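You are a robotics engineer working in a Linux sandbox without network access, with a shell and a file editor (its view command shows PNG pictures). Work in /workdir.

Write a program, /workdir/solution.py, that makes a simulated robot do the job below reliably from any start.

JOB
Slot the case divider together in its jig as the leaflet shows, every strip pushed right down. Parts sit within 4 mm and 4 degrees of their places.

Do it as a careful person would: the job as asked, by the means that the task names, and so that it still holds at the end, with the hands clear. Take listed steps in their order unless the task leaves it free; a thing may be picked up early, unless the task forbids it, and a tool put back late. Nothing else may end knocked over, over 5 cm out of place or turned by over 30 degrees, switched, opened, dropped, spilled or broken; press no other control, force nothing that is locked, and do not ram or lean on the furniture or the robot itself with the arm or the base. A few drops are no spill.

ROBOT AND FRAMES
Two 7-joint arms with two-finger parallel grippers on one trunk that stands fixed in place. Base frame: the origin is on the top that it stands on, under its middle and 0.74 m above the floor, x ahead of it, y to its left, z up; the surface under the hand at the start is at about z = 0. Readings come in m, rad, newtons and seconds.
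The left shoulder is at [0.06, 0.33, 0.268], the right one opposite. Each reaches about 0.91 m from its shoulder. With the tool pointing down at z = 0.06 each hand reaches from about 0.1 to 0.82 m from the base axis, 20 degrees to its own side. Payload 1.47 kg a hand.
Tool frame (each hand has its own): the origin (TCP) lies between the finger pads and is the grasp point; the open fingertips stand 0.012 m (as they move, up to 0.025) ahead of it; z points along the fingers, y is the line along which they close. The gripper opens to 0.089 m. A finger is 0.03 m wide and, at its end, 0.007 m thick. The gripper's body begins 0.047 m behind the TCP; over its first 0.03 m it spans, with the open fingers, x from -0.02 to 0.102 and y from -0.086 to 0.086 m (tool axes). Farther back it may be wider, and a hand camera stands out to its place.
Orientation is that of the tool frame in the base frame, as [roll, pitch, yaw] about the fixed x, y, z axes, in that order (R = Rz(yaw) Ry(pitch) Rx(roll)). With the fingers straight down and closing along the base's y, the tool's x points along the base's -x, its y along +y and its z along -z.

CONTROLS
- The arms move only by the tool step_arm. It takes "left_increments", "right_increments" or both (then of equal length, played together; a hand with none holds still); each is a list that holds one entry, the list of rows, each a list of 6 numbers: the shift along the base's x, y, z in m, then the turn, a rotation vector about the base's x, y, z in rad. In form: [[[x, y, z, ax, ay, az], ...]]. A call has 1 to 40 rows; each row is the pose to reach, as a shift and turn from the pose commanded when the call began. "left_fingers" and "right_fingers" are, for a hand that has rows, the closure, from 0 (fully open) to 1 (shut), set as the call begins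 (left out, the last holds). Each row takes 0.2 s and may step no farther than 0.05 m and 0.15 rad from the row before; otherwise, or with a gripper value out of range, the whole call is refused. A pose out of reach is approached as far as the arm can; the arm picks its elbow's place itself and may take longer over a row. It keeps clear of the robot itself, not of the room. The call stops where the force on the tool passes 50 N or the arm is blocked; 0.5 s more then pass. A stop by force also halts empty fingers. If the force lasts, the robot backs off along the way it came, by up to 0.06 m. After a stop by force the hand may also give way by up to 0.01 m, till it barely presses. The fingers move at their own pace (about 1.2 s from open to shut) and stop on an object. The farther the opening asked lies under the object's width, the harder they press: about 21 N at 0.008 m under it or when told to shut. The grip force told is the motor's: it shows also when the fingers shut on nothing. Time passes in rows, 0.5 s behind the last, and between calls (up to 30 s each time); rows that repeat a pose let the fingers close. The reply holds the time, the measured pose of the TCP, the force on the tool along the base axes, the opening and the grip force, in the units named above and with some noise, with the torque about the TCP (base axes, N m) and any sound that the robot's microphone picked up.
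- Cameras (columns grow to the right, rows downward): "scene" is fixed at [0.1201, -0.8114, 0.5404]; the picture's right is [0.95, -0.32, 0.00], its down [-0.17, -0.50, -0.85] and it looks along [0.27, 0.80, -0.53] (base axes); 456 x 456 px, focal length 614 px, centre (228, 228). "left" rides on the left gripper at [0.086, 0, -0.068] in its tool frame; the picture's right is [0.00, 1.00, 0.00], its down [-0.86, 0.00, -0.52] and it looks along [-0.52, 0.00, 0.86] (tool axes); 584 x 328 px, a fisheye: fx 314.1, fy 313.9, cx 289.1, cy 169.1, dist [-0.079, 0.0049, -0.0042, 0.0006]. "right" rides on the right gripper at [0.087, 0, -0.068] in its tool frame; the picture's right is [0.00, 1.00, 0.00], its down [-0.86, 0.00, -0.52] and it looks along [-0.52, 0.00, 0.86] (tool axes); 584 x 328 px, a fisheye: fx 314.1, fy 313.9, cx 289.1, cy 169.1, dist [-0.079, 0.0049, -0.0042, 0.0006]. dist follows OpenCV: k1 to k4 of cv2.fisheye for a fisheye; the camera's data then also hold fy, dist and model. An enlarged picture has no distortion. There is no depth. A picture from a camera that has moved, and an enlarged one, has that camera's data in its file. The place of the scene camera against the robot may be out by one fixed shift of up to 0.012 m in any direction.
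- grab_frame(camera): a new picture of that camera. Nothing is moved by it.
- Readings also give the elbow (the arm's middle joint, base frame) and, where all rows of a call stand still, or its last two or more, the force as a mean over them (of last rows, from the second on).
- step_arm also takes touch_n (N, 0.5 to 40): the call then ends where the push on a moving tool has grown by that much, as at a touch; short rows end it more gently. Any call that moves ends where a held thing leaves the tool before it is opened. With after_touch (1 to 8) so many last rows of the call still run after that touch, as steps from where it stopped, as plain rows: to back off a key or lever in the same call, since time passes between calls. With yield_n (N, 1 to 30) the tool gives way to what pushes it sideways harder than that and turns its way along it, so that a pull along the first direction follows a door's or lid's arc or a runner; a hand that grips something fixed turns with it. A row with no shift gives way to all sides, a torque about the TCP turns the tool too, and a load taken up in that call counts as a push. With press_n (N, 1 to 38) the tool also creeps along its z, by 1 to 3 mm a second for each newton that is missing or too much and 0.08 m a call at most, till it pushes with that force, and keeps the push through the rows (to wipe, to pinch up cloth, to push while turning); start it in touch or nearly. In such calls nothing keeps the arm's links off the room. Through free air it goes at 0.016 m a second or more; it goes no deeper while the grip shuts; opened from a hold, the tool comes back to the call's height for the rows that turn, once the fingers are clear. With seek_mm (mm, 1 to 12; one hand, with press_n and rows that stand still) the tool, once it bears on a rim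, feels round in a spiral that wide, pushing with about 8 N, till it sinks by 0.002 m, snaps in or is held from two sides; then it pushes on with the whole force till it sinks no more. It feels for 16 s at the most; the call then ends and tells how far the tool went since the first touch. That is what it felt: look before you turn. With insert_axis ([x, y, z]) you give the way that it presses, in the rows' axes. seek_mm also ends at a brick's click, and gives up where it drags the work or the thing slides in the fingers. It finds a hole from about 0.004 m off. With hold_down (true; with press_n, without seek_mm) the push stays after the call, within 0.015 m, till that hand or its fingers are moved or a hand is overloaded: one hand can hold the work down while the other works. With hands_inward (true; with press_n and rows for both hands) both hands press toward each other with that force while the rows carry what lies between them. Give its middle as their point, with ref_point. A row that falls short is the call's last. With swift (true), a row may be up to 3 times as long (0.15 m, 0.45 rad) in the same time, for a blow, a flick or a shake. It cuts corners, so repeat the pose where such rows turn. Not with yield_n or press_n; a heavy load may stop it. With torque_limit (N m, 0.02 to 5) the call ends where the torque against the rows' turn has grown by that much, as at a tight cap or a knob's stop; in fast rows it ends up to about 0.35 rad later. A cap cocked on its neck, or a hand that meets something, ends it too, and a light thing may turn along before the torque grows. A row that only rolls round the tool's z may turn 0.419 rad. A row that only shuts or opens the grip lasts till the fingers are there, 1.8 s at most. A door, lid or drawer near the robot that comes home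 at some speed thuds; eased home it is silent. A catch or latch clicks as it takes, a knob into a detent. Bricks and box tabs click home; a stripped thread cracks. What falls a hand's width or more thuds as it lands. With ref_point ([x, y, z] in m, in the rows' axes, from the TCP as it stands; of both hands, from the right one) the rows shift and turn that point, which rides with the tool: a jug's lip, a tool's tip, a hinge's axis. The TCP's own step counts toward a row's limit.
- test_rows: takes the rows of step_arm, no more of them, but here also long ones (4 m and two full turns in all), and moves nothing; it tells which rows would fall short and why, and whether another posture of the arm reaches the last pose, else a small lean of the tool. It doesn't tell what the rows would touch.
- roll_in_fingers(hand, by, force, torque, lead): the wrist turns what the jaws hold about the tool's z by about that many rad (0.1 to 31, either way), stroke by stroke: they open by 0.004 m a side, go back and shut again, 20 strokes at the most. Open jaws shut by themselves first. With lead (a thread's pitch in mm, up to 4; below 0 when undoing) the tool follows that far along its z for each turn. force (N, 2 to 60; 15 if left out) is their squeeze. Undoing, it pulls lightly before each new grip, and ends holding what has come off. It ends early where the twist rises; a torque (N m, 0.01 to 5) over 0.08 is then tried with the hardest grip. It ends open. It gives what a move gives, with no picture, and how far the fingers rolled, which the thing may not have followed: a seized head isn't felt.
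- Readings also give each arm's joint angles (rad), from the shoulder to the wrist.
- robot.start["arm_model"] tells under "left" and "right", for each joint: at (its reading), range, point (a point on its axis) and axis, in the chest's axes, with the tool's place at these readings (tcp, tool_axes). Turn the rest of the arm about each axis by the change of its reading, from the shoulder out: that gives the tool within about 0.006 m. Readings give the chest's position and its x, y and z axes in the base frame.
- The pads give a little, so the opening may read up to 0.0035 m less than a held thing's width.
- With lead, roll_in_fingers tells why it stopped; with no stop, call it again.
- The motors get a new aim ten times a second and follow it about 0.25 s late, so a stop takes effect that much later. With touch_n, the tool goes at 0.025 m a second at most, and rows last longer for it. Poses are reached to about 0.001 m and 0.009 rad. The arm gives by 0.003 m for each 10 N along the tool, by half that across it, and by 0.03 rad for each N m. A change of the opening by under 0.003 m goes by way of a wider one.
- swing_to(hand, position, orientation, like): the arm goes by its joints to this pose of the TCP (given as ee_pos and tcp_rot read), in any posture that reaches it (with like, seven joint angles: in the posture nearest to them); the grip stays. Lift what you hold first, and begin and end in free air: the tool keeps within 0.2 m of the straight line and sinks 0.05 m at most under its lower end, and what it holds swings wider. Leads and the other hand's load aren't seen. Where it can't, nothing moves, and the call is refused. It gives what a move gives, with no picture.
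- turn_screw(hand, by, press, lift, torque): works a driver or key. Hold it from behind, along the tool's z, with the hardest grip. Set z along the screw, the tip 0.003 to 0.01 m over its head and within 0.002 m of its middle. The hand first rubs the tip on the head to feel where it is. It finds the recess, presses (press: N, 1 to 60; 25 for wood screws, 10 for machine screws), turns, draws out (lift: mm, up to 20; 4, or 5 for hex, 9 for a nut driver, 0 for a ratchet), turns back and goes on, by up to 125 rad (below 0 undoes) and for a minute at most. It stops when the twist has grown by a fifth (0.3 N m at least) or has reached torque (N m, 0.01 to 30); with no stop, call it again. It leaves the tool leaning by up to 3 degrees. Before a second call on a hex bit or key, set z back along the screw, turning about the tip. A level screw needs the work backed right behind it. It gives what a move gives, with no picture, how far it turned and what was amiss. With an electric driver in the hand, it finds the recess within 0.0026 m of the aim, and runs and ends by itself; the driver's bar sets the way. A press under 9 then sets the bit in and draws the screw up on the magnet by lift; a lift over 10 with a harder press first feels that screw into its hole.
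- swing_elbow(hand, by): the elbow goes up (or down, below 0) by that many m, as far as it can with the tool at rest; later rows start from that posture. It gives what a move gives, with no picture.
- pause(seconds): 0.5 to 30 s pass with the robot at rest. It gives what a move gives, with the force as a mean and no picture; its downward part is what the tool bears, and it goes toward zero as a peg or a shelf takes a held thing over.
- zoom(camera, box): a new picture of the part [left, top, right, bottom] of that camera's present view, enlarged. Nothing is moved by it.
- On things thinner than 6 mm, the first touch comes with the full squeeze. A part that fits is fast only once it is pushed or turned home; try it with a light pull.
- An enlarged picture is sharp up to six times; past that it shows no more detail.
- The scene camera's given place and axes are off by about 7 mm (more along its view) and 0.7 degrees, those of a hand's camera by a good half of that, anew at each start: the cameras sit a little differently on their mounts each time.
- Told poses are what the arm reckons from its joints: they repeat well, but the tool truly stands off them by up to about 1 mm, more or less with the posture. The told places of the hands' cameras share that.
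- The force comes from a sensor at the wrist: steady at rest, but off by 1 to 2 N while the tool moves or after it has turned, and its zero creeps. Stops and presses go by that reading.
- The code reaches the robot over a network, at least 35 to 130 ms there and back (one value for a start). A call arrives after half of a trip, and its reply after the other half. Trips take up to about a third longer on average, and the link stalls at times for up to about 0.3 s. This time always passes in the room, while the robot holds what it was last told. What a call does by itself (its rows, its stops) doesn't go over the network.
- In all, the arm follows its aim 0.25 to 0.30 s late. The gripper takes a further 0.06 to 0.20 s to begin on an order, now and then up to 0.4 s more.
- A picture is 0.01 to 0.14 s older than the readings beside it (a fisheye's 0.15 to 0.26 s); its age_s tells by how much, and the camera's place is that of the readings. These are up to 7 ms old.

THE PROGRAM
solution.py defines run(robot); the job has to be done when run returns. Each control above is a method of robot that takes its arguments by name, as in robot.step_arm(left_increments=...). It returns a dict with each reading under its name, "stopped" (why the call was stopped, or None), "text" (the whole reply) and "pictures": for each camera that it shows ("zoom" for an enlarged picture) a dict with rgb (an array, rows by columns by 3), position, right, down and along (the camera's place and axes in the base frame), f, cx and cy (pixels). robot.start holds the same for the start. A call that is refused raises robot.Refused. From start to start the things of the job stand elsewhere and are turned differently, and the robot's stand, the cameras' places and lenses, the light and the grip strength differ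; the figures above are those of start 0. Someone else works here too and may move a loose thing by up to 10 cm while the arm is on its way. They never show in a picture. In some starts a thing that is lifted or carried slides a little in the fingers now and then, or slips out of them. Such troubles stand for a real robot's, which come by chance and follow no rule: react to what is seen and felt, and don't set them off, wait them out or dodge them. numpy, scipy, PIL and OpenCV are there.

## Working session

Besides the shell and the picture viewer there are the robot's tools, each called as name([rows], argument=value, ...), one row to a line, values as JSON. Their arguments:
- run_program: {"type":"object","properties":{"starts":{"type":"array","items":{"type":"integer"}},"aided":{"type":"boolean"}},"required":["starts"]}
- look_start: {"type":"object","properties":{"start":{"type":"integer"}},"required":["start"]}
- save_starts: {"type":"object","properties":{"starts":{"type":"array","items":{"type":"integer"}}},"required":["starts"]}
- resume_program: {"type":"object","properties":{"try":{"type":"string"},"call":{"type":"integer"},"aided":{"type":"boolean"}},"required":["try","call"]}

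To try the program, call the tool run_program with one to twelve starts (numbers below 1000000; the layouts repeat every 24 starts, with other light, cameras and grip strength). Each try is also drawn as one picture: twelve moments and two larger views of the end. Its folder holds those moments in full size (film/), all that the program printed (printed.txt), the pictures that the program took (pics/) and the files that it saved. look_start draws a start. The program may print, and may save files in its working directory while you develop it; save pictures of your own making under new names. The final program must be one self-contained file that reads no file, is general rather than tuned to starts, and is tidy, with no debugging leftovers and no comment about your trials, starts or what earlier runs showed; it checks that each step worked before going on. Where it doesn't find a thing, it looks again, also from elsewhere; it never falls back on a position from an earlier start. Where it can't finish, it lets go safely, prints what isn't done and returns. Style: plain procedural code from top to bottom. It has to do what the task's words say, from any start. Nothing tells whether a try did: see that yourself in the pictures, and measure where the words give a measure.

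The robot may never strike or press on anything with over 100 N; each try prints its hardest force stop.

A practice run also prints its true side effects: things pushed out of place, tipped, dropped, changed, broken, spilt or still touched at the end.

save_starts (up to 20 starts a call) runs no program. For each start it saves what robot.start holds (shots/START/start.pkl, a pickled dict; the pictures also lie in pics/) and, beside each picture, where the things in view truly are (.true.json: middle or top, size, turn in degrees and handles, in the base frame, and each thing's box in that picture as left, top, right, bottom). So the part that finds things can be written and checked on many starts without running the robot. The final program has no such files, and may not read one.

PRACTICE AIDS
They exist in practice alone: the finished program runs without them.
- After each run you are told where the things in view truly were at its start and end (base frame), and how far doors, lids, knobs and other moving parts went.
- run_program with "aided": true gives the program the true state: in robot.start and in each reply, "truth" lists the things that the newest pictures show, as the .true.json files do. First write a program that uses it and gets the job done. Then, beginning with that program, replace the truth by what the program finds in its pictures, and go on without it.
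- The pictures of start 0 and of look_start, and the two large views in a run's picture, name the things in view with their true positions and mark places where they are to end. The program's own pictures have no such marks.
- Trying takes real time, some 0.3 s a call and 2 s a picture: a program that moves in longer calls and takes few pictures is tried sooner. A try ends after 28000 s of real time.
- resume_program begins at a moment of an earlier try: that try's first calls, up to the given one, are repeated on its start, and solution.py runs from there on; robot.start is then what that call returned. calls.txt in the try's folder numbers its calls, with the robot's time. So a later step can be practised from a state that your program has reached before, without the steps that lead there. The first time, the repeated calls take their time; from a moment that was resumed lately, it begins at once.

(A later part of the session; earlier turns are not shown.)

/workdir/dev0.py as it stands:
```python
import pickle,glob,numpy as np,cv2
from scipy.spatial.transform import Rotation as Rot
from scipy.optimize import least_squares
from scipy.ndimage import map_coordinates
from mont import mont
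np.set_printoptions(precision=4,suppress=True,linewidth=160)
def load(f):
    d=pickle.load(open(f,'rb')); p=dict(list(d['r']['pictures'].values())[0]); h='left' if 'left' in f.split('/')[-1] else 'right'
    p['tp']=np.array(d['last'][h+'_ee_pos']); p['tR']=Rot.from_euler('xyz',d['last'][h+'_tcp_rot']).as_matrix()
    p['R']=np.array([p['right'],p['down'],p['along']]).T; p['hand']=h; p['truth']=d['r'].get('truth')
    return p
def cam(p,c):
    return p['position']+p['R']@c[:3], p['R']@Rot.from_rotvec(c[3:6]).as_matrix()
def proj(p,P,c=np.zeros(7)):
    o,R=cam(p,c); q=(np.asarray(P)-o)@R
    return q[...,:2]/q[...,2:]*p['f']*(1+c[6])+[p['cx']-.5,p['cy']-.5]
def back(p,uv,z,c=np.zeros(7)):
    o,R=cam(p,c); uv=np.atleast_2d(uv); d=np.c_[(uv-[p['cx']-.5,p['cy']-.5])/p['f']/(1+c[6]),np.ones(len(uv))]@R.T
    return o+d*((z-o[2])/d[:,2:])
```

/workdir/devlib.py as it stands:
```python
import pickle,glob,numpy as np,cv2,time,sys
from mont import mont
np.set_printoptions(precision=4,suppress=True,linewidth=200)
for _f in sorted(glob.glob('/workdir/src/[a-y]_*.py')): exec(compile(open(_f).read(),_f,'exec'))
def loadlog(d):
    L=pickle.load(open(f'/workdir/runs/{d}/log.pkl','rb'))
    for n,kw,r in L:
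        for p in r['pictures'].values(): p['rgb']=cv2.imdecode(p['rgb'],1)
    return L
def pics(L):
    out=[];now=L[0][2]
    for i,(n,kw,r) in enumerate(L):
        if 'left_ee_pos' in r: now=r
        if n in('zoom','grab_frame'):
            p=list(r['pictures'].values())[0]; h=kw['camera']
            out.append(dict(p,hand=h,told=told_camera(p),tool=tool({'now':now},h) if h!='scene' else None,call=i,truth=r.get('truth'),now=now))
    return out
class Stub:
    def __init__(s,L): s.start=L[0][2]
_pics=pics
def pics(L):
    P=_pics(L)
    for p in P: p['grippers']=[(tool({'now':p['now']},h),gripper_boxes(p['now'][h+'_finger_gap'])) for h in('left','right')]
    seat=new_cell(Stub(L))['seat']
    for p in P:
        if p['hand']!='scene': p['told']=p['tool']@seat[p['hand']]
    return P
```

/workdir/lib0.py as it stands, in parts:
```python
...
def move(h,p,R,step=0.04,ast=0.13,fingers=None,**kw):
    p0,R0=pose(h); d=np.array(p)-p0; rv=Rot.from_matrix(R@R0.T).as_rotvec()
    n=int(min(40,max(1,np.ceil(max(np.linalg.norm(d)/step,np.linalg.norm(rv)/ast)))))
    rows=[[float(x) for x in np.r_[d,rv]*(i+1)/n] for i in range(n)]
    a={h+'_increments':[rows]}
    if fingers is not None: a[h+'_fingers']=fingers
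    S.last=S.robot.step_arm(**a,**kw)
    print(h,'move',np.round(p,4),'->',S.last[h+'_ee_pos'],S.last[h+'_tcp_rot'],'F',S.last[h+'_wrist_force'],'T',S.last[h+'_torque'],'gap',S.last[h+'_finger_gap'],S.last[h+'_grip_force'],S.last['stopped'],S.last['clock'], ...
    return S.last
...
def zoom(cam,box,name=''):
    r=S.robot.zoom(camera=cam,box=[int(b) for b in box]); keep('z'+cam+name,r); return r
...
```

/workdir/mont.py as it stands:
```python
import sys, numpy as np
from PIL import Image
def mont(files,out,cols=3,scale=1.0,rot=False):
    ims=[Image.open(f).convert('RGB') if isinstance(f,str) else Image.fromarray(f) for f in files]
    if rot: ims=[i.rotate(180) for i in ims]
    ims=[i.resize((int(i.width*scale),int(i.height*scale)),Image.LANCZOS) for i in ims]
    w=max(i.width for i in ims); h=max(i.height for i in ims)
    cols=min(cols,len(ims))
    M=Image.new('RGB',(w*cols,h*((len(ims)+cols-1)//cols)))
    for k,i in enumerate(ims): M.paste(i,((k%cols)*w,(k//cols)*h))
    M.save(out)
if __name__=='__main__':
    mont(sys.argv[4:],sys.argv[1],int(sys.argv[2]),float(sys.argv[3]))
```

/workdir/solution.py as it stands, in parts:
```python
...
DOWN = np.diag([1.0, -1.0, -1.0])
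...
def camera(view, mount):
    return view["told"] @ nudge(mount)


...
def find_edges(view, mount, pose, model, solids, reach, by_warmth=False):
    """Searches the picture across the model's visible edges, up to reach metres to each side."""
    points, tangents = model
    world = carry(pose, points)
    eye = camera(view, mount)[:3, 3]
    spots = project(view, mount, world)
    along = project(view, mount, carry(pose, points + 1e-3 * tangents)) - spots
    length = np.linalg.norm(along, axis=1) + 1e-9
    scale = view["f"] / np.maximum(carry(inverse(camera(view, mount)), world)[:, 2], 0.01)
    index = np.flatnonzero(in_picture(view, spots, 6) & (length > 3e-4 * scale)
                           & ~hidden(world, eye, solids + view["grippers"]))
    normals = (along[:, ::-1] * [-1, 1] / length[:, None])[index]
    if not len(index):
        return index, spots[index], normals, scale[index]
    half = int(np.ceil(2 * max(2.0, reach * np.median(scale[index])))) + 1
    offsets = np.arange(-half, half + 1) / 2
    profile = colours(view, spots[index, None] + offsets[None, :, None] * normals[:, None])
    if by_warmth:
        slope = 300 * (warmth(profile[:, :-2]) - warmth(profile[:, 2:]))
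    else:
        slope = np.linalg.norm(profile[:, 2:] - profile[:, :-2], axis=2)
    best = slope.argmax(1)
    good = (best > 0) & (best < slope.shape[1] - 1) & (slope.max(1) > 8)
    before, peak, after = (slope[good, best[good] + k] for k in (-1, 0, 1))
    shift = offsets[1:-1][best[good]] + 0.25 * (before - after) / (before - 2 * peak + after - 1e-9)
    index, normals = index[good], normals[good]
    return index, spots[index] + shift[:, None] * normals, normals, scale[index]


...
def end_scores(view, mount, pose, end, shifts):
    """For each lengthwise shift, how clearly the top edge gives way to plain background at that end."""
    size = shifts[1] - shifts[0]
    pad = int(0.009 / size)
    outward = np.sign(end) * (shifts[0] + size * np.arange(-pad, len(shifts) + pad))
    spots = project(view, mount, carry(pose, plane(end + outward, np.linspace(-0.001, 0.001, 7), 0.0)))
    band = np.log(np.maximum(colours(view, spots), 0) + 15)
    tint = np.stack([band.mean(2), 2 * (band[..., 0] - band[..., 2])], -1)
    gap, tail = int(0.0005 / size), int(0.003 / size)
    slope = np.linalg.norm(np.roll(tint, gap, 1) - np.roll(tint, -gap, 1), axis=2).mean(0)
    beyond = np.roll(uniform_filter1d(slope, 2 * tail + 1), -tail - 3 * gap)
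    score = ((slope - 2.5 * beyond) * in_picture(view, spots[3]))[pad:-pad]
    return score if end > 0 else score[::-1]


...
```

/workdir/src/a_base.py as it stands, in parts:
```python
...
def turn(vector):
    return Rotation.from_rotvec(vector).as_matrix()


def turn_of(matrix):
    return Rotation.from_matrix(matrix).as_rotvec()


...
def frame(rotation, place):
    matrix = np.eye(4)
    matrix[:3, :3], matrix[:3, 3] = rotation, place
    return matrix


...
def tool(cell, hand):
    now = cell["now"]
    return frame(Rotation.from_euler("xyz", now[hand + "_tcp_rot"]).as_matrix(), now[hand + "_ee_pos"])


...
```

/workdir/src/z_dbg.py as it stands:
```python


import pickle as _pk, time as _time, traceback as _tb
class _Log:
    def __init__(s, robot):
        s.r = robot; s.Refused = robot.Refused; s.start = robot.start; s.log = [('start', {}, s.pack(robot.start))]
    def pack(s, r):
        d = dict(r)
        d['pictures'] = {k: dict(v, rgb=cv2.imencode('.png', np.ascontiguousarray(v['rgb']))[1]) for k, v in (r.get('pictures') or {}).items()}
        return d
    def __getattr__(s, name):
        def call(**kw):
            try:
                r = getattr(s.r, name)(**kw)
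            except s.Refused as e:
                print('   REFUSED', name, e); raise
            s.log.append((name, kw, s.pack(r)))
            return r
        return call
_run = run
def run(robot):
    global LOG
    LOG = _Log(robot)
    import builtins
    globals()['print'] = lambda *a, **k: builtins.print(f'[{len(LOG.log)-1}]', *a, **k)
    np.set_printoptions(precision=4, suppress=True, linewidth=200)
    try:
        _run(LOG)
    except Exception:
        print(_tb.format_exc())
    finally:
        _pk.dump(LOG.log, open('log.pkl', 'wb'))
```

View /tmp/a.png

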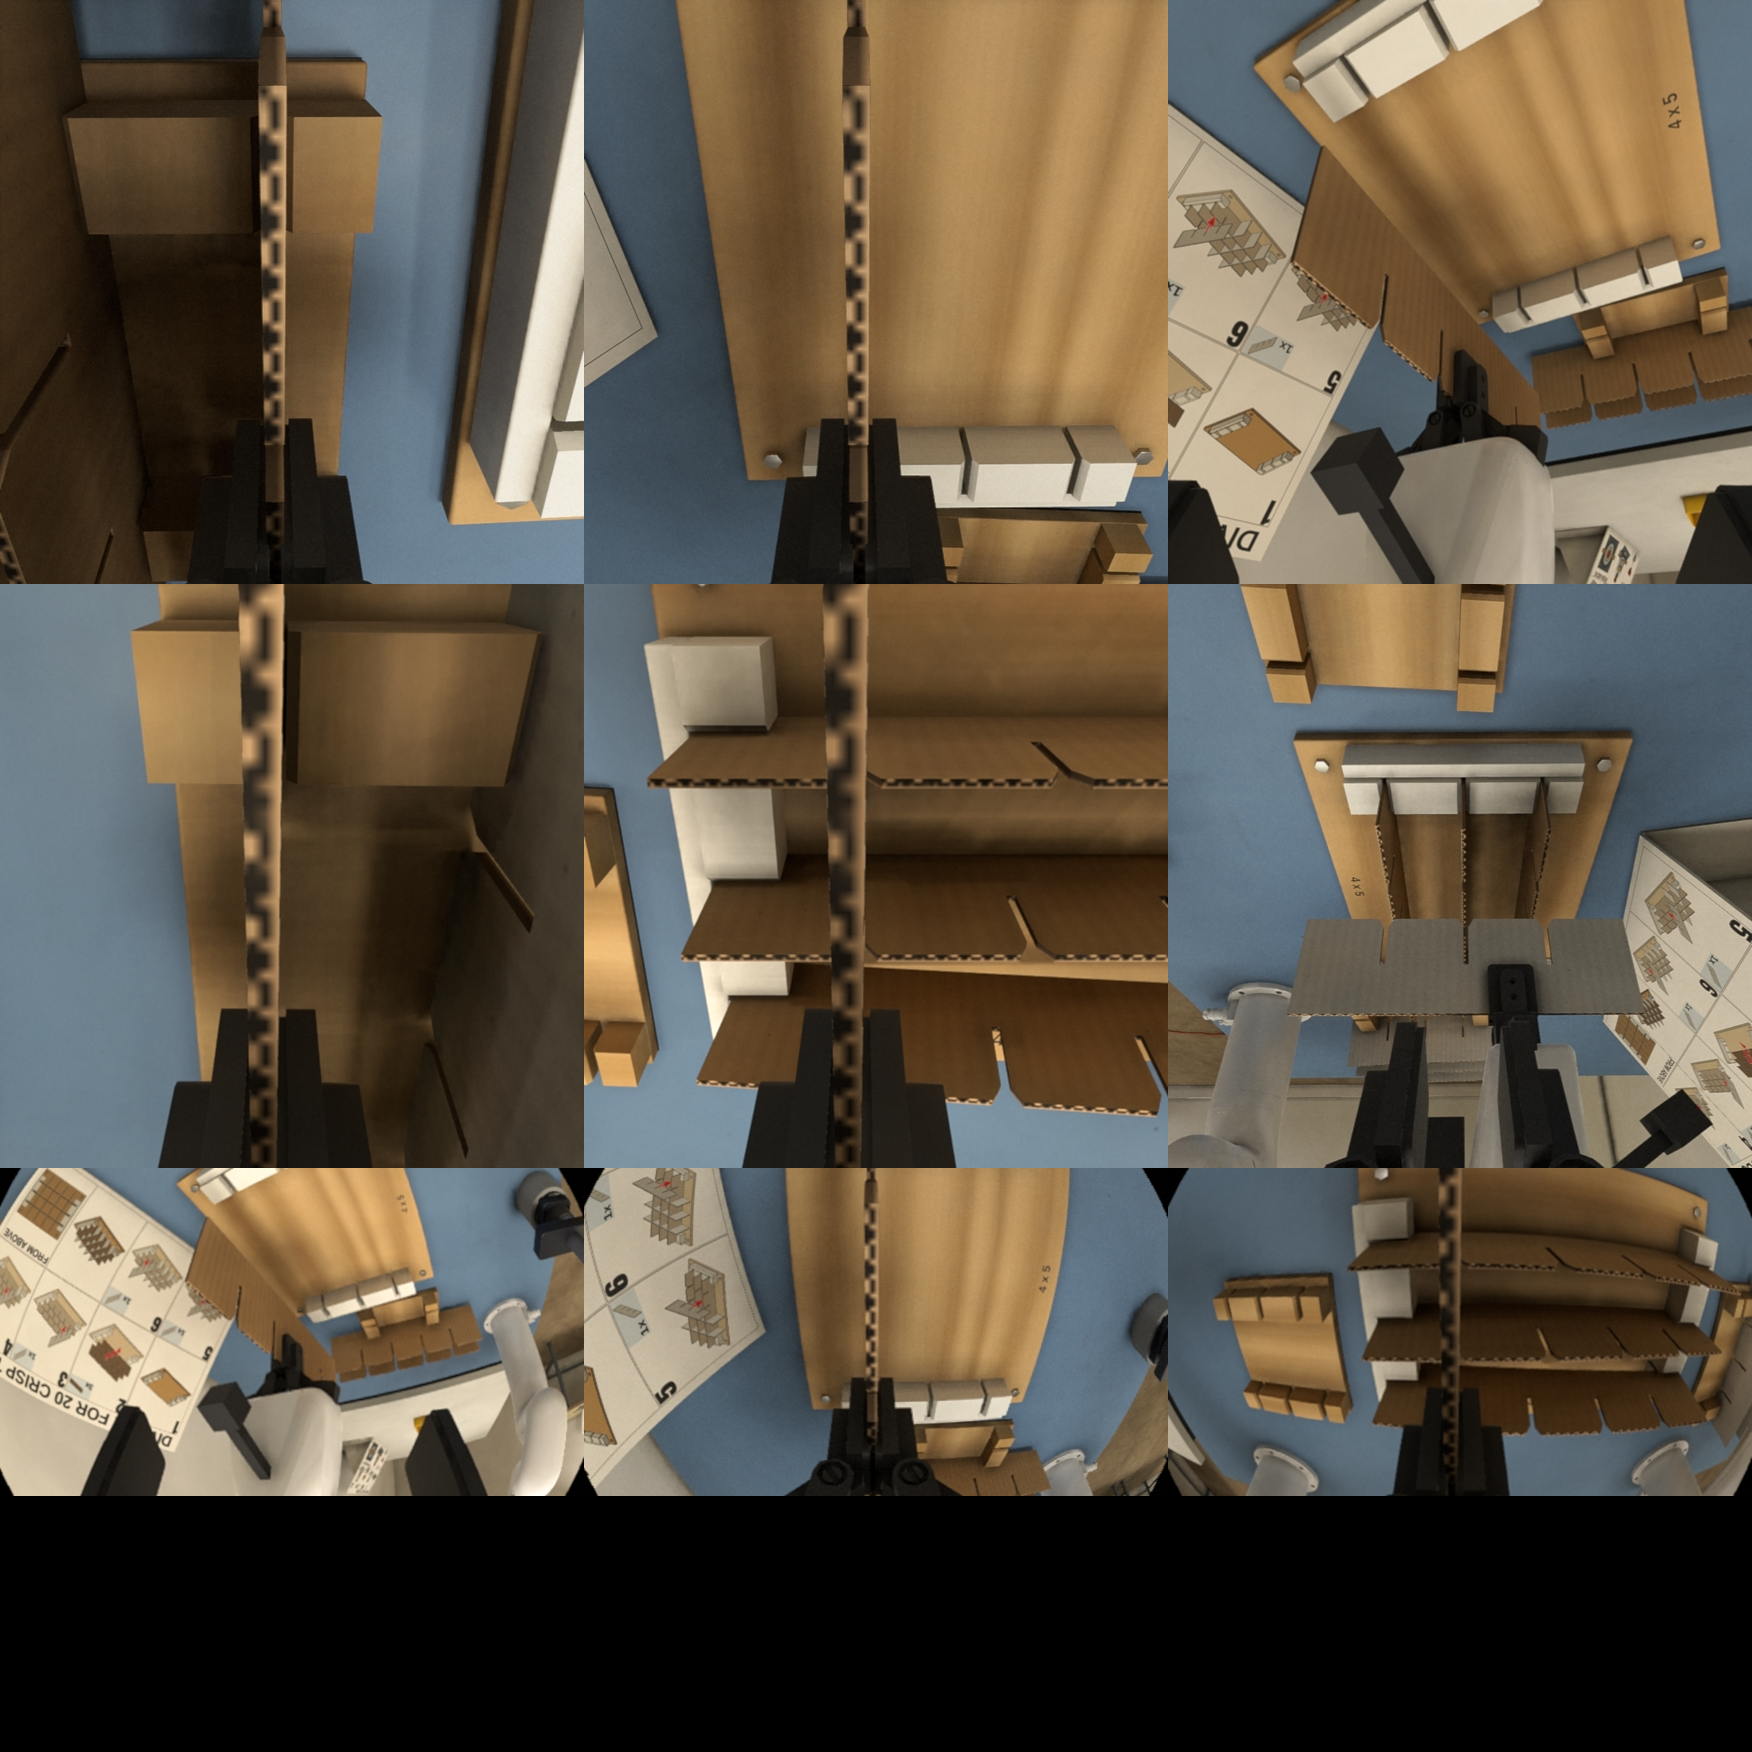

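```bash
cd /workdir; cat > t8.py <<'EOF'
from devlib import *
L=loadlog('007_start11'); cmd={}; E={'left':[],'right':[]}
for i,(n,kw,r) in enumerate(L[:120]):
    if n=='swing_to': cmd[kw['hand']]=frame(DOWN,kw['position']); h=kw['hand']; t=tool({'now':r},h); print('swing',(t[:3,3]-cmd[h][:3,3])*1000,turn_of(t[:3,:3]@DOWN)*1000)
    if n=='step_arm':
        for h in cmd:
            if h+'_increments' in kw:
                d=np.array(kw[h+'_increments'][0][-1]); cmd[h]=frame(turn(d[3:])@cmd[h][:3,:3],cmd[h][:3,3]+d[:3]); t=tool({'now':r},h)
                E[h].append(np.r_[i,(t[:3,3]-cmd[h][:3,3])*1000,turn_of(t[:3,:3]@cmd[h][:3,:3].T)*1000,len(kw[h+'_increments'][0]),r['clock']-prev])
    prev=r.get('clock',None) or (prev if i else 0)
np.set_printoptions(precision=1)
print(np.array(E['left'])[:34]); 
for h in E: a=np.array(E[h]); a=a[a[:,0]<(88 if h=='left' else 117)]; print(a.mean(0),np.median(abs(a-np.median(a,0)),0)*1.48)
EOF
python3 t8.py
```

```text
swing [ 0.1 -0.5 -0.1] [-1.5927 -2.     -0.0016]
swing [-0.1 -0.2 -0.4] [3.5927 0.     0.    ]
[[ 4.  -0.3 -0.   0.  -3.2 -4.  -4.  12.   3. ]
 [ 6.   0.2 -0.1  0.  -1.6  3.   3.   7.   2.3]
 [ 8.  -0.4  0.2 -0.2 -3.2  1.   2.   9.   2.5]
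 [10.   0.1  0.2 -0.4 -4.8 -1.   1.  17.   4.2]
 [13.   0.1 -0.5 -0.3 -3.4  0.3 -2.  12.   3. ]
 [15.   0.   0.2  0.1 -0.1 -1.3  1.1  7.   2.4]
 [17.  -0.3 -0.2  0.2  1.5 -4.   4.2  9.   2.4]
 [19.  -0.2 -0.2  0.2  3.3 -2.1  1.3 17.   4.1]
 [21.  -0.4  0.8 -0.4 -6.4 -1.6 -3.  16.   4. ]
 [22.  -0.3  0.1  0.3  1.   1.7 -0.8  6.   1.8]
 [24.  -0.3 -0.  -0.5  0.2 -3.   0.8  6.   2.7]
 [26.  -0.6 -0.2 -0.4 -1.2 -2.9  2.7  7.   2.1]
 [27.  -0.5  0.6 -0.1 -1.7 -0.9 -0.2  8.   2.8]
 [28.   0.2 -0.   0.2 -2.1  1.2 -3.2  1.   0.8]
 [29.   0.2 -0.   0.1 -2.1  1.2 -3.2  1.   1.4]
 [31.  -0.1  0.1 -0.1 -3.8 -0.8  2.8  8.   2.3]
 [32.  -0.2 -0.1 -0.4  2.8 -3.   0.8  1.   0.8]
 [33.  -0.1 -0.4  0.3 -2.  -3.2  4.1 20.   4.6]
 [34.  -0.   0.2 -0.3  0.  -3.8 -1.6  6.   1.8]
 [41.  -0.7 -0.  -0.6  3.  -0.   2.7  6.   1.8]
 [42.  -0.2 -0.2 -0.2  1.   1.6 -0.   3.   1.2]
 [43.  -0.1 -0.2 -0.2 -1.   2.  -2.7 10.   2.6]
 [44.  -0.1 -0.  -0.1 -3.   3.6 -5.4  8.   2.2]
 [45.   0.  -0.2  0.4  6.   2.  -2.1  7.   2. ]
 [46.   0.5 -0.9  3.1  4.   2.4 -0.8  4.   1.4]
 [47.   0.4 -0.8  3.   4.   2.4 -0.8  1.   1.6]
 [48.   0.1 -0.1 -0.   2.   2.4 -0.8  8.   2.2]
 [50.  -0.4 -0.6  0.1  1.3 -0.7 -0.9 16.   3.9]
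 [52.  -0.7 -0.4 -0.1 -2.4  1.5 -0.5  7.   2.1]
 [53.  -0.4 -0.3 -0.4 -6.   1.7  0.3  7.   2.8]
 [54.  -0.1 -0.4 -0.6 -1.5 -0.5  1.   1.   0.7]
 [55.  -0.1 -0.6 -0.7 -2.5 -0.5 -1.   1.   1.7]
 [57.  -0.4 -0.8  0.6  2.  -2.8 -0.3  8.   2.2]
 [58.  -0.3 -0.4 -0.1 -5.5 -0.6  1.8  1.   0.8]]
[46.5 -0.2 -0.3  0.1 -1.3 -0.2 -0.4  7.3  2.2] [28.1  0.3  0.4  0.3  4.   2.5  2.3  4.4  0.9]
[61.6 -0.1  0.2  0.1  1.9 -0.5  0.5 10.9  3. ] [62.2  0.4  0.3  0.3  3.9  2.1  2.8  7.4  1.3]
```

```bash
cd /workdir; mkdir -p old; mv src/exp*.py fit?.py t[1-8].py lib0.py dev0.py old/; cat > src/a_base.py <<'EOF'
"""Slots the case divider together in its jig.

The left hand stands the three long strips in the jig's rails, slots up. The right hand then pushes the four
short strips down across them, from left to right. Poses are 4 x 4 matrices in the base frame. A strip's own
frame lies in the middle of its top edge, with x along the strip and z up.
"""
import cv2
import numpy as np
from scipy.ndimage import uniform_filter1d
from scipy.spatial.transform import Rotation

# The strips.
PITCH, THICK, HEIGHT, FLUTE = 0.06, 0.003, 0.08, 0.00775
SLOT, SLOT_MOUTH, SLOT_LEAD, SLOT_DEPTH = 0.0019, 0.0059, 0.008, 0.041
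LONG = {"name": "long", "hand": "left", "half": 0.15, "slots": (-0.09, -0.03, 0.03, 0.09), "grip_at": 0.0}
SHORT = {"name": "short", "hand": "right", "half": 0.12, "slots": (-0.06, 0.0, 0.06), "grip_at": 0.03}

# The jig, as half widths and heights about the middle of its foot.
BOARD_X, BOARD_Y, BOARD_Z = 0.1297, 0.1647, 0.012
RAIL_X, RAIL_IN, RAIL_OUT, RAIL_Z = 0.0901, 0.1219, 0.151, 0.045
WALL_OUT, WALL_Z = 0.162, 0.0385
GROOVE, GROOVE_MOUTH, GROOVE_Z = 0.00185, 0.00485, 0.0407
TOP_Z = BOARD_Z + HEIGHT

# The hands. They work with their cameras outward, which keeps the wrists in the middle of their range.
SIDE = {"left": 1, "right": -1}
OTHER = {"left": "right", "right": "left"}
DOWN = np.diag([1.0, -1.0, -1.0])
FULL_GAP, GRIP_DEPTH, CARRY_LIFT = 0.089, 0.012, 0.11


class Unfinished(Exception):
    """The job cannot go on."""


# ---------------------------------------------------------------- geometry

def turn(vector):
    return Rotation.from_rotvec(vector).as_matrix()


def turn_of(matrix):
    return Rotation.from_matrix(matrix).as_rotvec()


def yawed(angle):
    return turn([0.0, 0.0, angle])


def frame(rotation, place):
    matrix = np.eye(4)
    matrix[:3, :3], matrix[:3, 3] = rotation, place
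    return matrix


def inverse(pose):
    return np.linalg.inv(pose)


def carry(pose, points):
    return np.asarray(points) @ pose[:3, :3].T + pose[:3, 3]


def nudge(values):
    return frame(turn(values[3:6]), values[:3])


def shifted(pose, shift):
    return frame(pose[:3, :3], pose[:3, 3] + shift)


def raised(pose, height):
    return shifted(pose, [0.0, 0.0, height])


def heading(pose):
    return np.arctan2(pose[1, 0], pose[0, 0])


def span(start, end):
    """The shift and the turn, in base axes, that lead from one pose to another."""
    return np.r_[end[:3, 3] - start[:3, 3], turn_of(end[:3, :3] @ start[:3, :3].T)]


def stepped(pose, row):
    return frame(turn(row[3:]) @ pose[:3, :3], pose[:3, 3] + row[:3])


def close(first, second, distance, angle):
    difference = span(first, second)
    return np.linalg.norm(difference[:3]) < distance and np.linalg.norm(difference[3:]) < angle


def ring(middle, radius):
    angles = np.arange(8) * np.pi / 4
    return middle + radius * np.c_[np.cos(angles), np.sin(angles), np.zeros(8)]


# ---------------------------------------------------------------- the robot

def tool(cell, hand):
    now = cell["now"]
    return frame(Rotation.from_euler("xyz", now[hand + "_tcp_rot"]).as_matrix(), now[hand + "_ee_pos"])


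def wrench(cell, hand):
    return np.r_[cell["now"][hand + "_wrist_force"], cell["now"][hand + "_torque"]]


def gap(cell, hand):
    return cell["now"][hand + "_finger_gap"]


def new_cell(robot):
    """Everything that the program knows about the robot and the work."""
    cell = {"robot": robot, "now": robot.start, "aim": {}, "lens": {}, "mount": {}, "jig": {}, "stock": {}}
    for hand in SIDE:
        lens = cell["lens"][hand] = robot.start["pictures"][hand]
        axes = Rotation.from_matrix(np.array([lens["right"], lens["down"], lens["along"]]).T).as_matrix()
        cell["aim"][hand] = tool(cell, hand)
        cell["mount"][hand] = inverse(tool(cell, hand)) @ frame(axes, lens["position"])
    return cell


def move(cell, goals, step=0.04, opening=None, rest=0, **options):
    """Takes the hands straight to their goals, easing in and out. Tells whether they got there."""
    spans = {hand: span(cell["aim"][hand], goal) for hand, goal in goals.items()}
    length = max(max(np.linalg.norm(s[:3]), np.linalg.norm(s[3:]) / 3) for s in spans.values())
    count = int(np.clip(np.ceil(length / step), 1, 36 - rest))
    pace = np.r_[1 / 3, 2 / 3, np.ones(count - 2), 2 / 3, 1 / 3] if count > 2 and step > 0.01 else np.ones(count)
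    shares = np.r_[np.cumsum(pace) / pace.sum(), np.ones(rest)]
    for hand in goals:
        options[hand + "_increments"] = [np.outer(shares, spans[hand]).tolist()]
        if opening is not None:
            options[hand + "_fingers"] = float(np.clip(1 - opening / FULL_GAP, 0, 1))
    now = cell["now"] = cell["robot"].step_arm(**options)
    arrived = not now["stopped"] and "out of reach" not in now["text"]
    for hand, goal in goals.items():
        cell["aim"][hand] = goal if arrived and close(goal, tool(cell, hand), 0.012, 0.06) else tool(cell, hand)
    return arrived


def travel(cell, goals, step=0.04, **options):
    """A move through free air, after which the reading also corrects the pose taken to be commanded."""
    arrived = move(cell, goals, step, **options)
    for hand in goals:
        aim, here = cell["aim"][hand], tool(cell, hand)
        cell["aim"][hand] = stepped(aim, 0.3 * span(aim, here)) if close(aim, here, 0.002, 0.02) else here
    return arrived


def set_fingers(cell, hand, opening):
    move(cell, {hand: cell["aim"][hand]}, opening=opening)


def swing(cell, hand, goal, **options):
    angles = Rotation.from_matrix(goal[:3, :3]).as_euler("xyz")
    try:
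        cell["now"] = cell["robot"].swing_to(hand=hand, position=goal[:3, 3].tolist(), orientation=angles.tolist(),
                                             **options)
    except cell["robot"].Refused:
        return False
    cell["aim"][hand] = tool(cell, hand)
    return close(goal, tool(cell, hand), 0.01, 0.05)


def parked(hand):
    return frame(DOWN, [0.34, 0.34 * SIDE[hand], 0.34])


def take_posture(cell):
    """Brings both arms, however they stand, high up into a posture with the elbow up and the wrist free."""
    travel(cell, {hand: frame(tool(cell, hand)[:3, :3], parked(hand)[:3, 3] + [0.03, 0.0, 0.04]) for hand in SIDE},
           opening=FULL_GAP)
    for hand in SIDE:
        offsets = ([0.0, 0.0, 0.04], [0.06, 0.0, 0.08], [0.04, 0.1 * SIDE[hand], 0.08], [0.1, 0.0, 0.16])
        if not any(swing(cell, hand, shifted(parked(hand), offset), like=[0, -0.5, 0, 2.1, 0, 1.5, 0])
                   for offset in offsets):
            raise Unfinished(f"the {hand} arm cannot take its working posture")


def pixels(lens, rays):
    flat = rays[..., :2] / np.maximum(rays[..., 2:], 1e-6)
    if lens.get("model") == "fisheye":
        radius = np.linalg.norm(flat, axis=-1, keepdims=True) + 1e-9
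        angle = np.arctan(radius)
        flat = flat / radius * angle * np.polyval([*lens["dist"][::-1], 1.0], angle ** 2)
    return flat * [lens["f"], lens.get("fy", lens["f"])] + [lens["cx"] - 0.5, lens["cy"] - 0.5]


def look(cell, hand, points=None):
    """A view from a hand's camera: the whole picture, or enlarged around the given points."""
    lens, eye = cell["lens"][hand], tool(cell, hand) @ cell["mount"][hand]
    if points is None:
        picture = cell["robot"].grab_frame(camera=hand)["pictures"][hand]
    else:
        size = np.array(lens["rgb"].shape[1::-1])
        spots = pixels(lens, carry(inverse(eye), points))
        low = np.clip(spots.min(0) - 8, 0, size - 40)
        high = np.clip(spots.max(0) + 8, low + 40, size)
        picture = cell["robot"].zoom(camera=hand, box=[int(v) for v in (*low, *high)])["pictures"]["zoom"]
    return dict(picture, eye=eye, hands=[(tool(cell, h), gap(cell, h)) for h in SIDE])


def viewpoint(cell, hand, target, distance, yaw, tilt):
    """The tool pose whose camera looks at the target from that far, tilted by that much from straight down."""
    mount = cell["mount"][hand]
    rotation = yawed(yaw) @ turn([0.0, tilt - np.arcsin(-mount[0, 2]), 0.0]) @ DOWN
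    return frame(rotation, np.asarray(target) - rotation @ (distance * mount[:3, 2] + mount[:3, 3]))
EOF
cat > src/b_vision.py <<'EOF'


# ---------------------------------------------------------------- pictures and edges

def project(view, points):
    return pixels(view, carry(inverse(view["eye"]), points))


def colours(view, spots):
    if "smooth" not in view:
        view["smooth"] = cv2.GaussianBlur(view["rgb"].astype(np.float32), (0, 0), 0.7)
    spots = np.clip(spots, -9, 9000).astype(np.float32)
    return np.maximum(cv2.remap(view["smooth"], spots, None, cv2.INTER_CUBIC, borderMode=cv2.BORDER_REPLICATE), 0)


def in_picture(view, spots, margin=3):
    return ((spots > margin) & (spots < np.array(view["rgb"].shape[1::-1]) - 1 - margin)).all(-1)


def warmth(rgb):
    return (rgb[..., 0] - rgb[..., 2]) / (rgb[..., 0] + rgb[..., 2] + 20)


def plane(xs, ys, z):
    x, y = np.meshgrid(xs, ys)
    return np.stack([x, y, np.full_like(x, z)], -1)


def box(a, b):
    return np.minimum(a, b), np.maximum(a, b)


def gripper_boxes(opening):
    fingers = [box([-0.018, side * (opening / 2 + 0.0005), -0.05], [0.018, side * (opening / 2 + 0.018), 0.027])
               for side in (1, -1)]
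    return np.array(fingers + [box([-0.04, -0.09, -0.25], [0.04, 0.09, -0.045])])


def hidden(view, points, solids):
    """Which points lie behind the hands or behind the given solids, each a pose with boxes."""
    covered = np.zeros(len(points), bool)
    for pose, boxes in solids + [(pose, gripper_boxes(opening)) for pose, opening in view["hands"]]:
        start = carry(inverse(pose), points)[:, None]
        ray = carry(inverse(pose), view["eye"][:3, 3]) - start + 1e-12
        first, second = (boxes[:, 0] + 1e-4 - start) / ray, (boxes[:, 1] - 1e-4 - start) / ray
        enter, leave = np.minimum(first, second).max(2), np.maximum(first, second).min(2)
        covered |= ((enter < leave) & (leave > 0) & (enter < 1)).any(1)
    return covered


def wire(segments, spacing):
    """Points along straight edges, and the edges' directions there."""
    points, tangents = [], []
    for a, b in np.array(segments, float):
        length = np.linalg.norm(b - a)
        count = max(2, int(round(length / spacing)))
        points.append(a + np.outer((np.arange(count) + 0.7) / (count + 0.4), b - a))
        tangents.append(np.tile((b - a) / length, (count, 1)))
    return np.vstack(points), np.vstack(tangents)


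def find_edges(view, pose, model, solids, reach, by_warmth=False):
    """Searches the picture across the model's visible edges, up to reach metres to each side."""
    points, tangents = model
    world = carry(pose, points)
    spots = project(view, world)
    along = project(view, carry(pose, points + 1e-3 * tangents)) - spots
    length = np.linalg.norm(along, axis=1) + 1e-9
    scale = view["f"] / np.maximum(carry(inverse(view["eye"]), world)[:, 2], 0.01)
    index = np.flatnonzero(in_picture(view, spots, 6) & (length > 3e-4 * scale) & ~hidden(view, world, solids))
    normals = (along[:, ::-1] * [-1, 1] / length[:, None])[index]
    if not len(index):
        return index, spots[index], normals, scale[index]
    half = int(np.ceil(2 * max(2.0, reach * np.median(scale[index])))) + 1
    offsets = np.arange(-half, half + 1) / 2
    profile = colours(view, spots[index, None] + offsets[None, :, None] * normals[:, None])
    if by_warmth:
        slope = 300 * (warmth(profile[:, :-2]) - warmth(profile[:, 2:]))
    else:
        slope = np.linalg.norm(profile[:, 2:] - profile[:, :-2], axis=2)
    best = slope.argmax(1)
    good = (best > 0) & (best < slope.shape[1] - 1) & (slope.max(1) > 8)
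    before, peak, after = (slope[good, best[good] + k] for k in (-1, 0, 1))
    shift = offsets[1:-1][best[good]] + 0.25 * (before - after) / (before - 2 * peak + after - 1e-9)
    index, normals = index[good], normals[good]
    return index, spots[index] + shift[:, None] * normals, normals, scale[index]


def edge_misses(view, pose, model, found):
    """By how many metres the model's edges miss those found in the picture."""
    index, spots, normals, scale = found
    return ((project(view, carry(pose, model[0][index])) - spots) * normals).sum(1) / scale


def solve(misses, start, spread, tolerance):
    """A robust Gauss-Newton step for values that are expected around zero, with the given spread."""
    values, spread = np.array(start, float), np.asarray(spread, float)
    here = misses(values)
    slopes = np.stack([(misses(values + 1e-6 * unit) - here) / 1e-6 for unit in np.eye(len(values))], 1)
    change = np.zeros(len(values))
    for _ in range(12):
        weights = 1 / (tolerance ** 2 + (here + slopes @ change) ** 2)
        normal = slopes.T @ (slopes * weights[:, None]) + np.diag(spread ** -2)
        change = np.linalg.solve(normal, -slopes.T @ (weights * here) - values / spread ** 2)
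    return values + change


# ---------------------------------------------------------------- the jig

def jig_model():
    corners = [[x * BOARD_X, y * BOARD_Y, BOARD_Z] for x, y in ((1, 1), (-1, 1), (-1, -1), (1, -1))]
    rim = list(zip(corners, corners[1:] + corners[:1]))
    rails, boxes = [], [box([-BOARD_X, -BOARD_Y, 0.0], corners[0])]
    for side in (1, -1):
        inner, outer, wall = side * RAIL_IN, side * RAIL_OUT, side * WALL_OUT
        rails.append(([-RAIL_X, wall, WALL_Z], [RAIL_X, wall, WALL_Z]))
        boxes.append(box([-RAIL_X, outer, BOARD_Z], [RAIL_X, wall, WALL_Z]))
        for half, z in ((GROOVE, GROOVE_Z), (GROOVE_MOUTH, RAIL_Z)):
            cuts = [-RAIL_X] + [k * PITCH + s * half for k in (-1, 0, 1) for s in (-1, 1)] + [RAIL_X]
            rails += [([x, inner, z], [x, outer, z]) for x in (cuts if z == RAIL_Z else cuts[1:-1])]
            for a, b in zip(cuts[::2], cuts[1::2]):
                boxes.append(box([a, inner, BOARD_Z], [b, outer, z]))
                if z == RAIL_Z:
                    rails.append(([a, inner, z], [b, inner, z]))
    return {"rim": wire(rim, 0.007), "all": wire(rim + rails, 0.006), "boxes": np.array(boxes),
            "corners": np.array(corners)}


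JIG = jig_model()


def spot_jig(view):
    """The rough pose of a warm board with two pale rails, or None."""
    size = 0.004
    xs, ys = np.arange(-0.33, 0.33, size), np.arange(-0.37, 0.37, size)
    x, y = np.abs(np.meshgrid(np.arange(-37, 38) * size, np.arange(-45, 46) * size))
    rails = (x < RAIL_X) & (y > RAIL_IN) & (y < WALL_OUT)
    board = (x < BOARD_X) & (y < BOARD_Y) & ~((x < RAIL_X) & (y > RAIL_IN))
    eye = view["eye"]
    middle = eye[:3, 3] - eye[:3, 2] * eye[2, 3] / eye[2, 2]
    best, pose = 0.55, None
    for yaw in np.radians(np.arange(-45, 46, 3)):
        base = frame(yawed(yaw), middle)
        low, high = (colours(view, project(view, carry(base, plane(xs, ys, z)))) for z in (BOARD_Z, RAIL_Z))
        score = (cv2.matchTemplate(warmth(low), board.astype(np.float32), cv2.TM_CCOEFF_NORMED)
                 + cv2.matchTemplate(high.min(2), rails.astype(np.float32), cv2.TM_CCOEFF_NORMED)) / 2
        row, column = np.unravel_index(score.argmax(), score.shape)
        if score[row, column] > best:
            best, pose = score[row, column], base @ frame(np.eye(3), [xs[column + 37], ys[row + 45], 0.0])
    return pose


def fit_jig(views, rough):
    """Fits the jig's pose and the camera's error on its mount. Also gives the share of edges that agree."""
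    def placed(trial):
        return rough @ nudge([trial[0], trial[1], 0, 0, 0, trial[2]])

    def corrected(trial):
        return [dict(view, eye=view["eye"] @ nudge(trial[3:])) for view in views]

    def misses(trial):
        return np.concatenate([edge_misses(view, placed(trial), JIG[name], edges)
                               for view, edges in zip(corrected(trial), found)])

    values = np.zeros(9)
    for name, reach in (("rim", 0.018), ("rim", 0.008), ("rim", 0.003), ("all", 0.0015), ("all", 0.0012)):
        solids = [(placed(values), JIG["boxes"])]
        found = [find_edges(view, placed(values), JIG[name], solids, reach, name == "rim")
                 for view in corrected(values)]
        values = solve(misses, values, [1, 1, 1] + [0.003] * 6, reach / 4)
    agreeing = (np.abs(misses(values)) < 0.0006).sum() / (len(views) * len(JIG["all"][0]))
    return placed(values), nudge(values[3:]), agreeing


def measure_jig(cell, hand):
    """Finds the jig with one hand's camera and calibrates that camera on it."""
    side = SIDE[hand]
    for x, y, distance in ((0.36, 0.0, 0.42), (0.3, -0.12, 0.46), (0.42, 0.12, 0.46), (0.44, -0.1, 0.48)):
        target = np.array([x, y, BOARD_Z])
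        travel(cell, {hand: viewpoint(cell, hand, target, distance, 0.0, 0.25)}, rest=1)
        views = [look(cell, hand, ring(target, 0.22))]
        rough = spot_jig(views[0])
        if rough is None:
            continue
        for offset, yaw, distance in ((-0.1, 0.0, 0.31), (0.0, -np.pi / 2, 0.34), (0.12, 0.0, 0.31)):
            target = carry(rough, [0.0, side * offset, 0.02])
            travel(cell, {hand: viewpoint(cell, hand, target, distance, heading(rough) + side * yaw, 0.5)}, rest=1)
            views.append(look(cell, hand, carry(rough, JIG["corners"])))
        pose, correction, agreeing = fit_jig(views, rough)
        print(hand, 'JIG', pose[:2, 3], heading(pose), correction[:3, 3], agreeing)  #DBG
        if agreeing > 0.35:
            cell["jig"][hand], cell["mount"][hand] = pose, cell["mount"][hand] @ correction
            return
    raise Unfinished("the jig was not found")
EOF
cat > src/c_strips.py <<'EOF'


# ---------------------------------------------------------------- strips seen by their top edge

def flute_strength(grey, along, across):
    """How strongly the zigzag of a corrugated edge runs along the rows, for cells of the given size."""
    level = np.log(grey + 15)
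    apart = max(1, int(round(0.0007 / across)))
    slope = np.roll(level, apart, 0) - np.roll(level, -apart, 0)
    s = np.arange(-int(2 * FLUTE / along), int(2 * FLUTE / along) + 1) * along
    window = np.cos(np.pi * s / (4 * FLUTE)) ** 2
    parts = [cv2.filter2D(slope, -1, (window * wave(2 * np.pi * s / FLUTE) / window.sum())[None])
             for wave in (np.cos, np.sin)]
    return np.hypot(*parts)


def trace_line(view, pose, first, last, reach):
    """Moves a strip's pose sideways onto its fluted top edge. Also gives the share of that stretch that shows."""
    xs, ys = np.arange(first, last, 0.0004), np.arange(-reach - 0.002, reach + 0.002, 0.0002)
    spots = project(view, carry(pose, plane(xs, ys, 0.0)))
    strength = flute_strength(colours(view, spots).mean(2), 0.0004, 0.0002) * in_picture(view, spots)
    strength = cv2.GaussianBlur(strength, (0, 0), 2)[5:-5]
    side, weight = ys[5:-5][strength.argmax(0)], strength.max(0)
    good = weight > max(0.035, 0.4 * np.percentile(weight, 80))
    if good.sum() < 40:
        return pose, 0.0
    x, y = xs[good], side[good]
    half = len(x) // 2
    slope = np.median((y[-half:] - y[:half]) / (x[-half:] - x[:half]))
    line = np.array([slope, np.median(y - slope * x)])
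    for limit in (0.001, 0.0005):
        near = np.abs(y - np.polyval(line, x)) < limit
        if near.sum() < 30:
            return pose, 0.0
        line = np.polyfit(x[near], y[near], 1)
    return pose @ nudge([0, line[1], 0, 0, 0, np.arctan(line[0])]), near.sum() / len(xs)


def end_scores(view, pose, end, shifts):
    """For each lengthwise shift, how clearly the top edge gives way to plain background at that end."""
    size = shifts[1] - shifts[0]
    pad = int(0.009 / size)
    outward = np.sign(end) * (shifts[0] + size * np.arange(-pad, len(shifts) + pad))
    spots = project(view, carry(pose, plane(end + outward, np.linspace(-0.001, 0.001, 7), 0.0)))
    band = np.log(colours(view, spots) + 15)
    tint = np.stack([band.mean(2), 2 * (band[..., 0] - band[..., 2])], -1)
    apart, tail = int(0.0005 / size), int(0.003 / size)
    slope = np.linalg.norm(np.roll(tint, apart, 1) - np.roll(tint, -apart, 1), axis=2).mean(0)
    beyond = np.roll(uniform_filter1d(slope, 2 * tail + 1), -tail - 3 * apart)
    score = ((slope - 2.5 * beyond) * in_picture(view, spots[3], 8))[pad:-pad]
    return score if end > 0 else score[::-1]


def fit_standing(view, pose, kind):
    """Refines the pose of an upright strip that is in view as a whole."""
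    for reach in (0.008, 0.002):
        pose, _ = trace_line(view, pose, -kind["half"], kind["half"], reach)
    shifts = np.arange(-250, 251) * 0.0001
    scores = [end_scores(view, pose, side * kind["half"], shifts) for side in (1, -1)]
    best = sum(uniform_filter1d(np.maximum(score, 0), 21) for score in scores).argmax()
    return trace_line(view, pose @ nudge([shifts[best], 0, 0, 0, 0, 0]), -kind["half"], kind["half"], 0.002)


def spot_standing(view, middle, kind):
    """The poses of the upright strips around a place."""
    size = 0.0007
    steps = np.arange(-430, 431) * size
    spots = project(view, plane(middle[0] + steps, middle[1] + steps, TOP_Z))
    grey = colours(view, spots).mean(2)
    peaks = []
    for yaw in np.radians(np.arange(-90, 90, 2)):
        warp = cv2.getRotationMatrix2D((430, 430), np.degrees(yaw), 1.0)
        strength = flute_strength(cv2.warpAffine(grey, warp, grey.shape, borderMode=cv2.BORDER_REPLICATE), size, size)
        strength = cv2.dilate(np.sqrt(np.minimum(strength[:, ::4], 0.25)), np.ones((5, 1)))
        score = cv2.blur(strength, (int(2 * kind["half"] / size / 4) | 1, 3), borderType=cv2.BORDER_CONSTANT) ** 2
        for _ in range(6):
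            row, column = np.unravel_index(score.argmax(), score.shape)
            place = yawed(yaw) @ [steps[4 * column], steps[row], TOP_Z] + [middle[0], middle[1], 0.0]
            peaks.append((score[row, column], frame(yawed(yaw), place)))
            score[max(0, row - 15):row + 15] = 0
    found = []
    for score, pose in sorted(peaks, key=lambda peak: -peak[0])[:40]:
        if score > 0.03 and all(abs(carry(inverse(other), pose[:3, 3])[1]) > 0.012 for other in found):
            pose, share = fit_standing(view, pose, kind)
            if share > 0.5 and all(abs(carry(inverse(other), pose[:3, 3])[1]) > 0.006 for other in found):
                found.append(pose)
    return found


def edge_pattern(view, pose, first, last):
    """The pattern on a stretch of a strip's top edge, without its shading, or None where no edge shows."""
    pose, share = trace_line(view, pose, first, last, 0.003)
    if share < 0.4:
        return None
    points = plane(np.arange(first, last, 0.0002), np.linspace(-0.001, 0.001, 7), 0.0)
    level = np.log(colours(view, project(view, carry(pose, points))).mean(2) + 15)
    return level - uniform_filter1d(level, int(FLUTE / 0.0002), axis=1)


def pattern_shift(before, after):
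    """By how much a pattern has moved at most, over its parts. Infinite where it no longer matches."""
    if before is None or after is None:
        return np.inf
    margin, worst = 10, 0.0
    for part in np.array_split(np.arange(margin, before.shape[1] - margin), 3):
        score = cv2.matchTemplate(after[:, part[0] - margin:part[-1] + 1 + margin], before[:, part],
                                  cv2.TM_CCOEFF_NORMED)[0]
        print('   pattern', round(float(score.max()), 3), score.argmax() - margin)  #DBG
        worst = max(worst, abs(score.argmax() - margin) * 0.0002 if score.max() > 0.75 else np.inf)
    return worst


# ---------------------------------------------------------------- strips seen by their face

def outline(kind):
    """The corners of a strip's face, in order, as x and z."""
    half, notched = kind["half"], []
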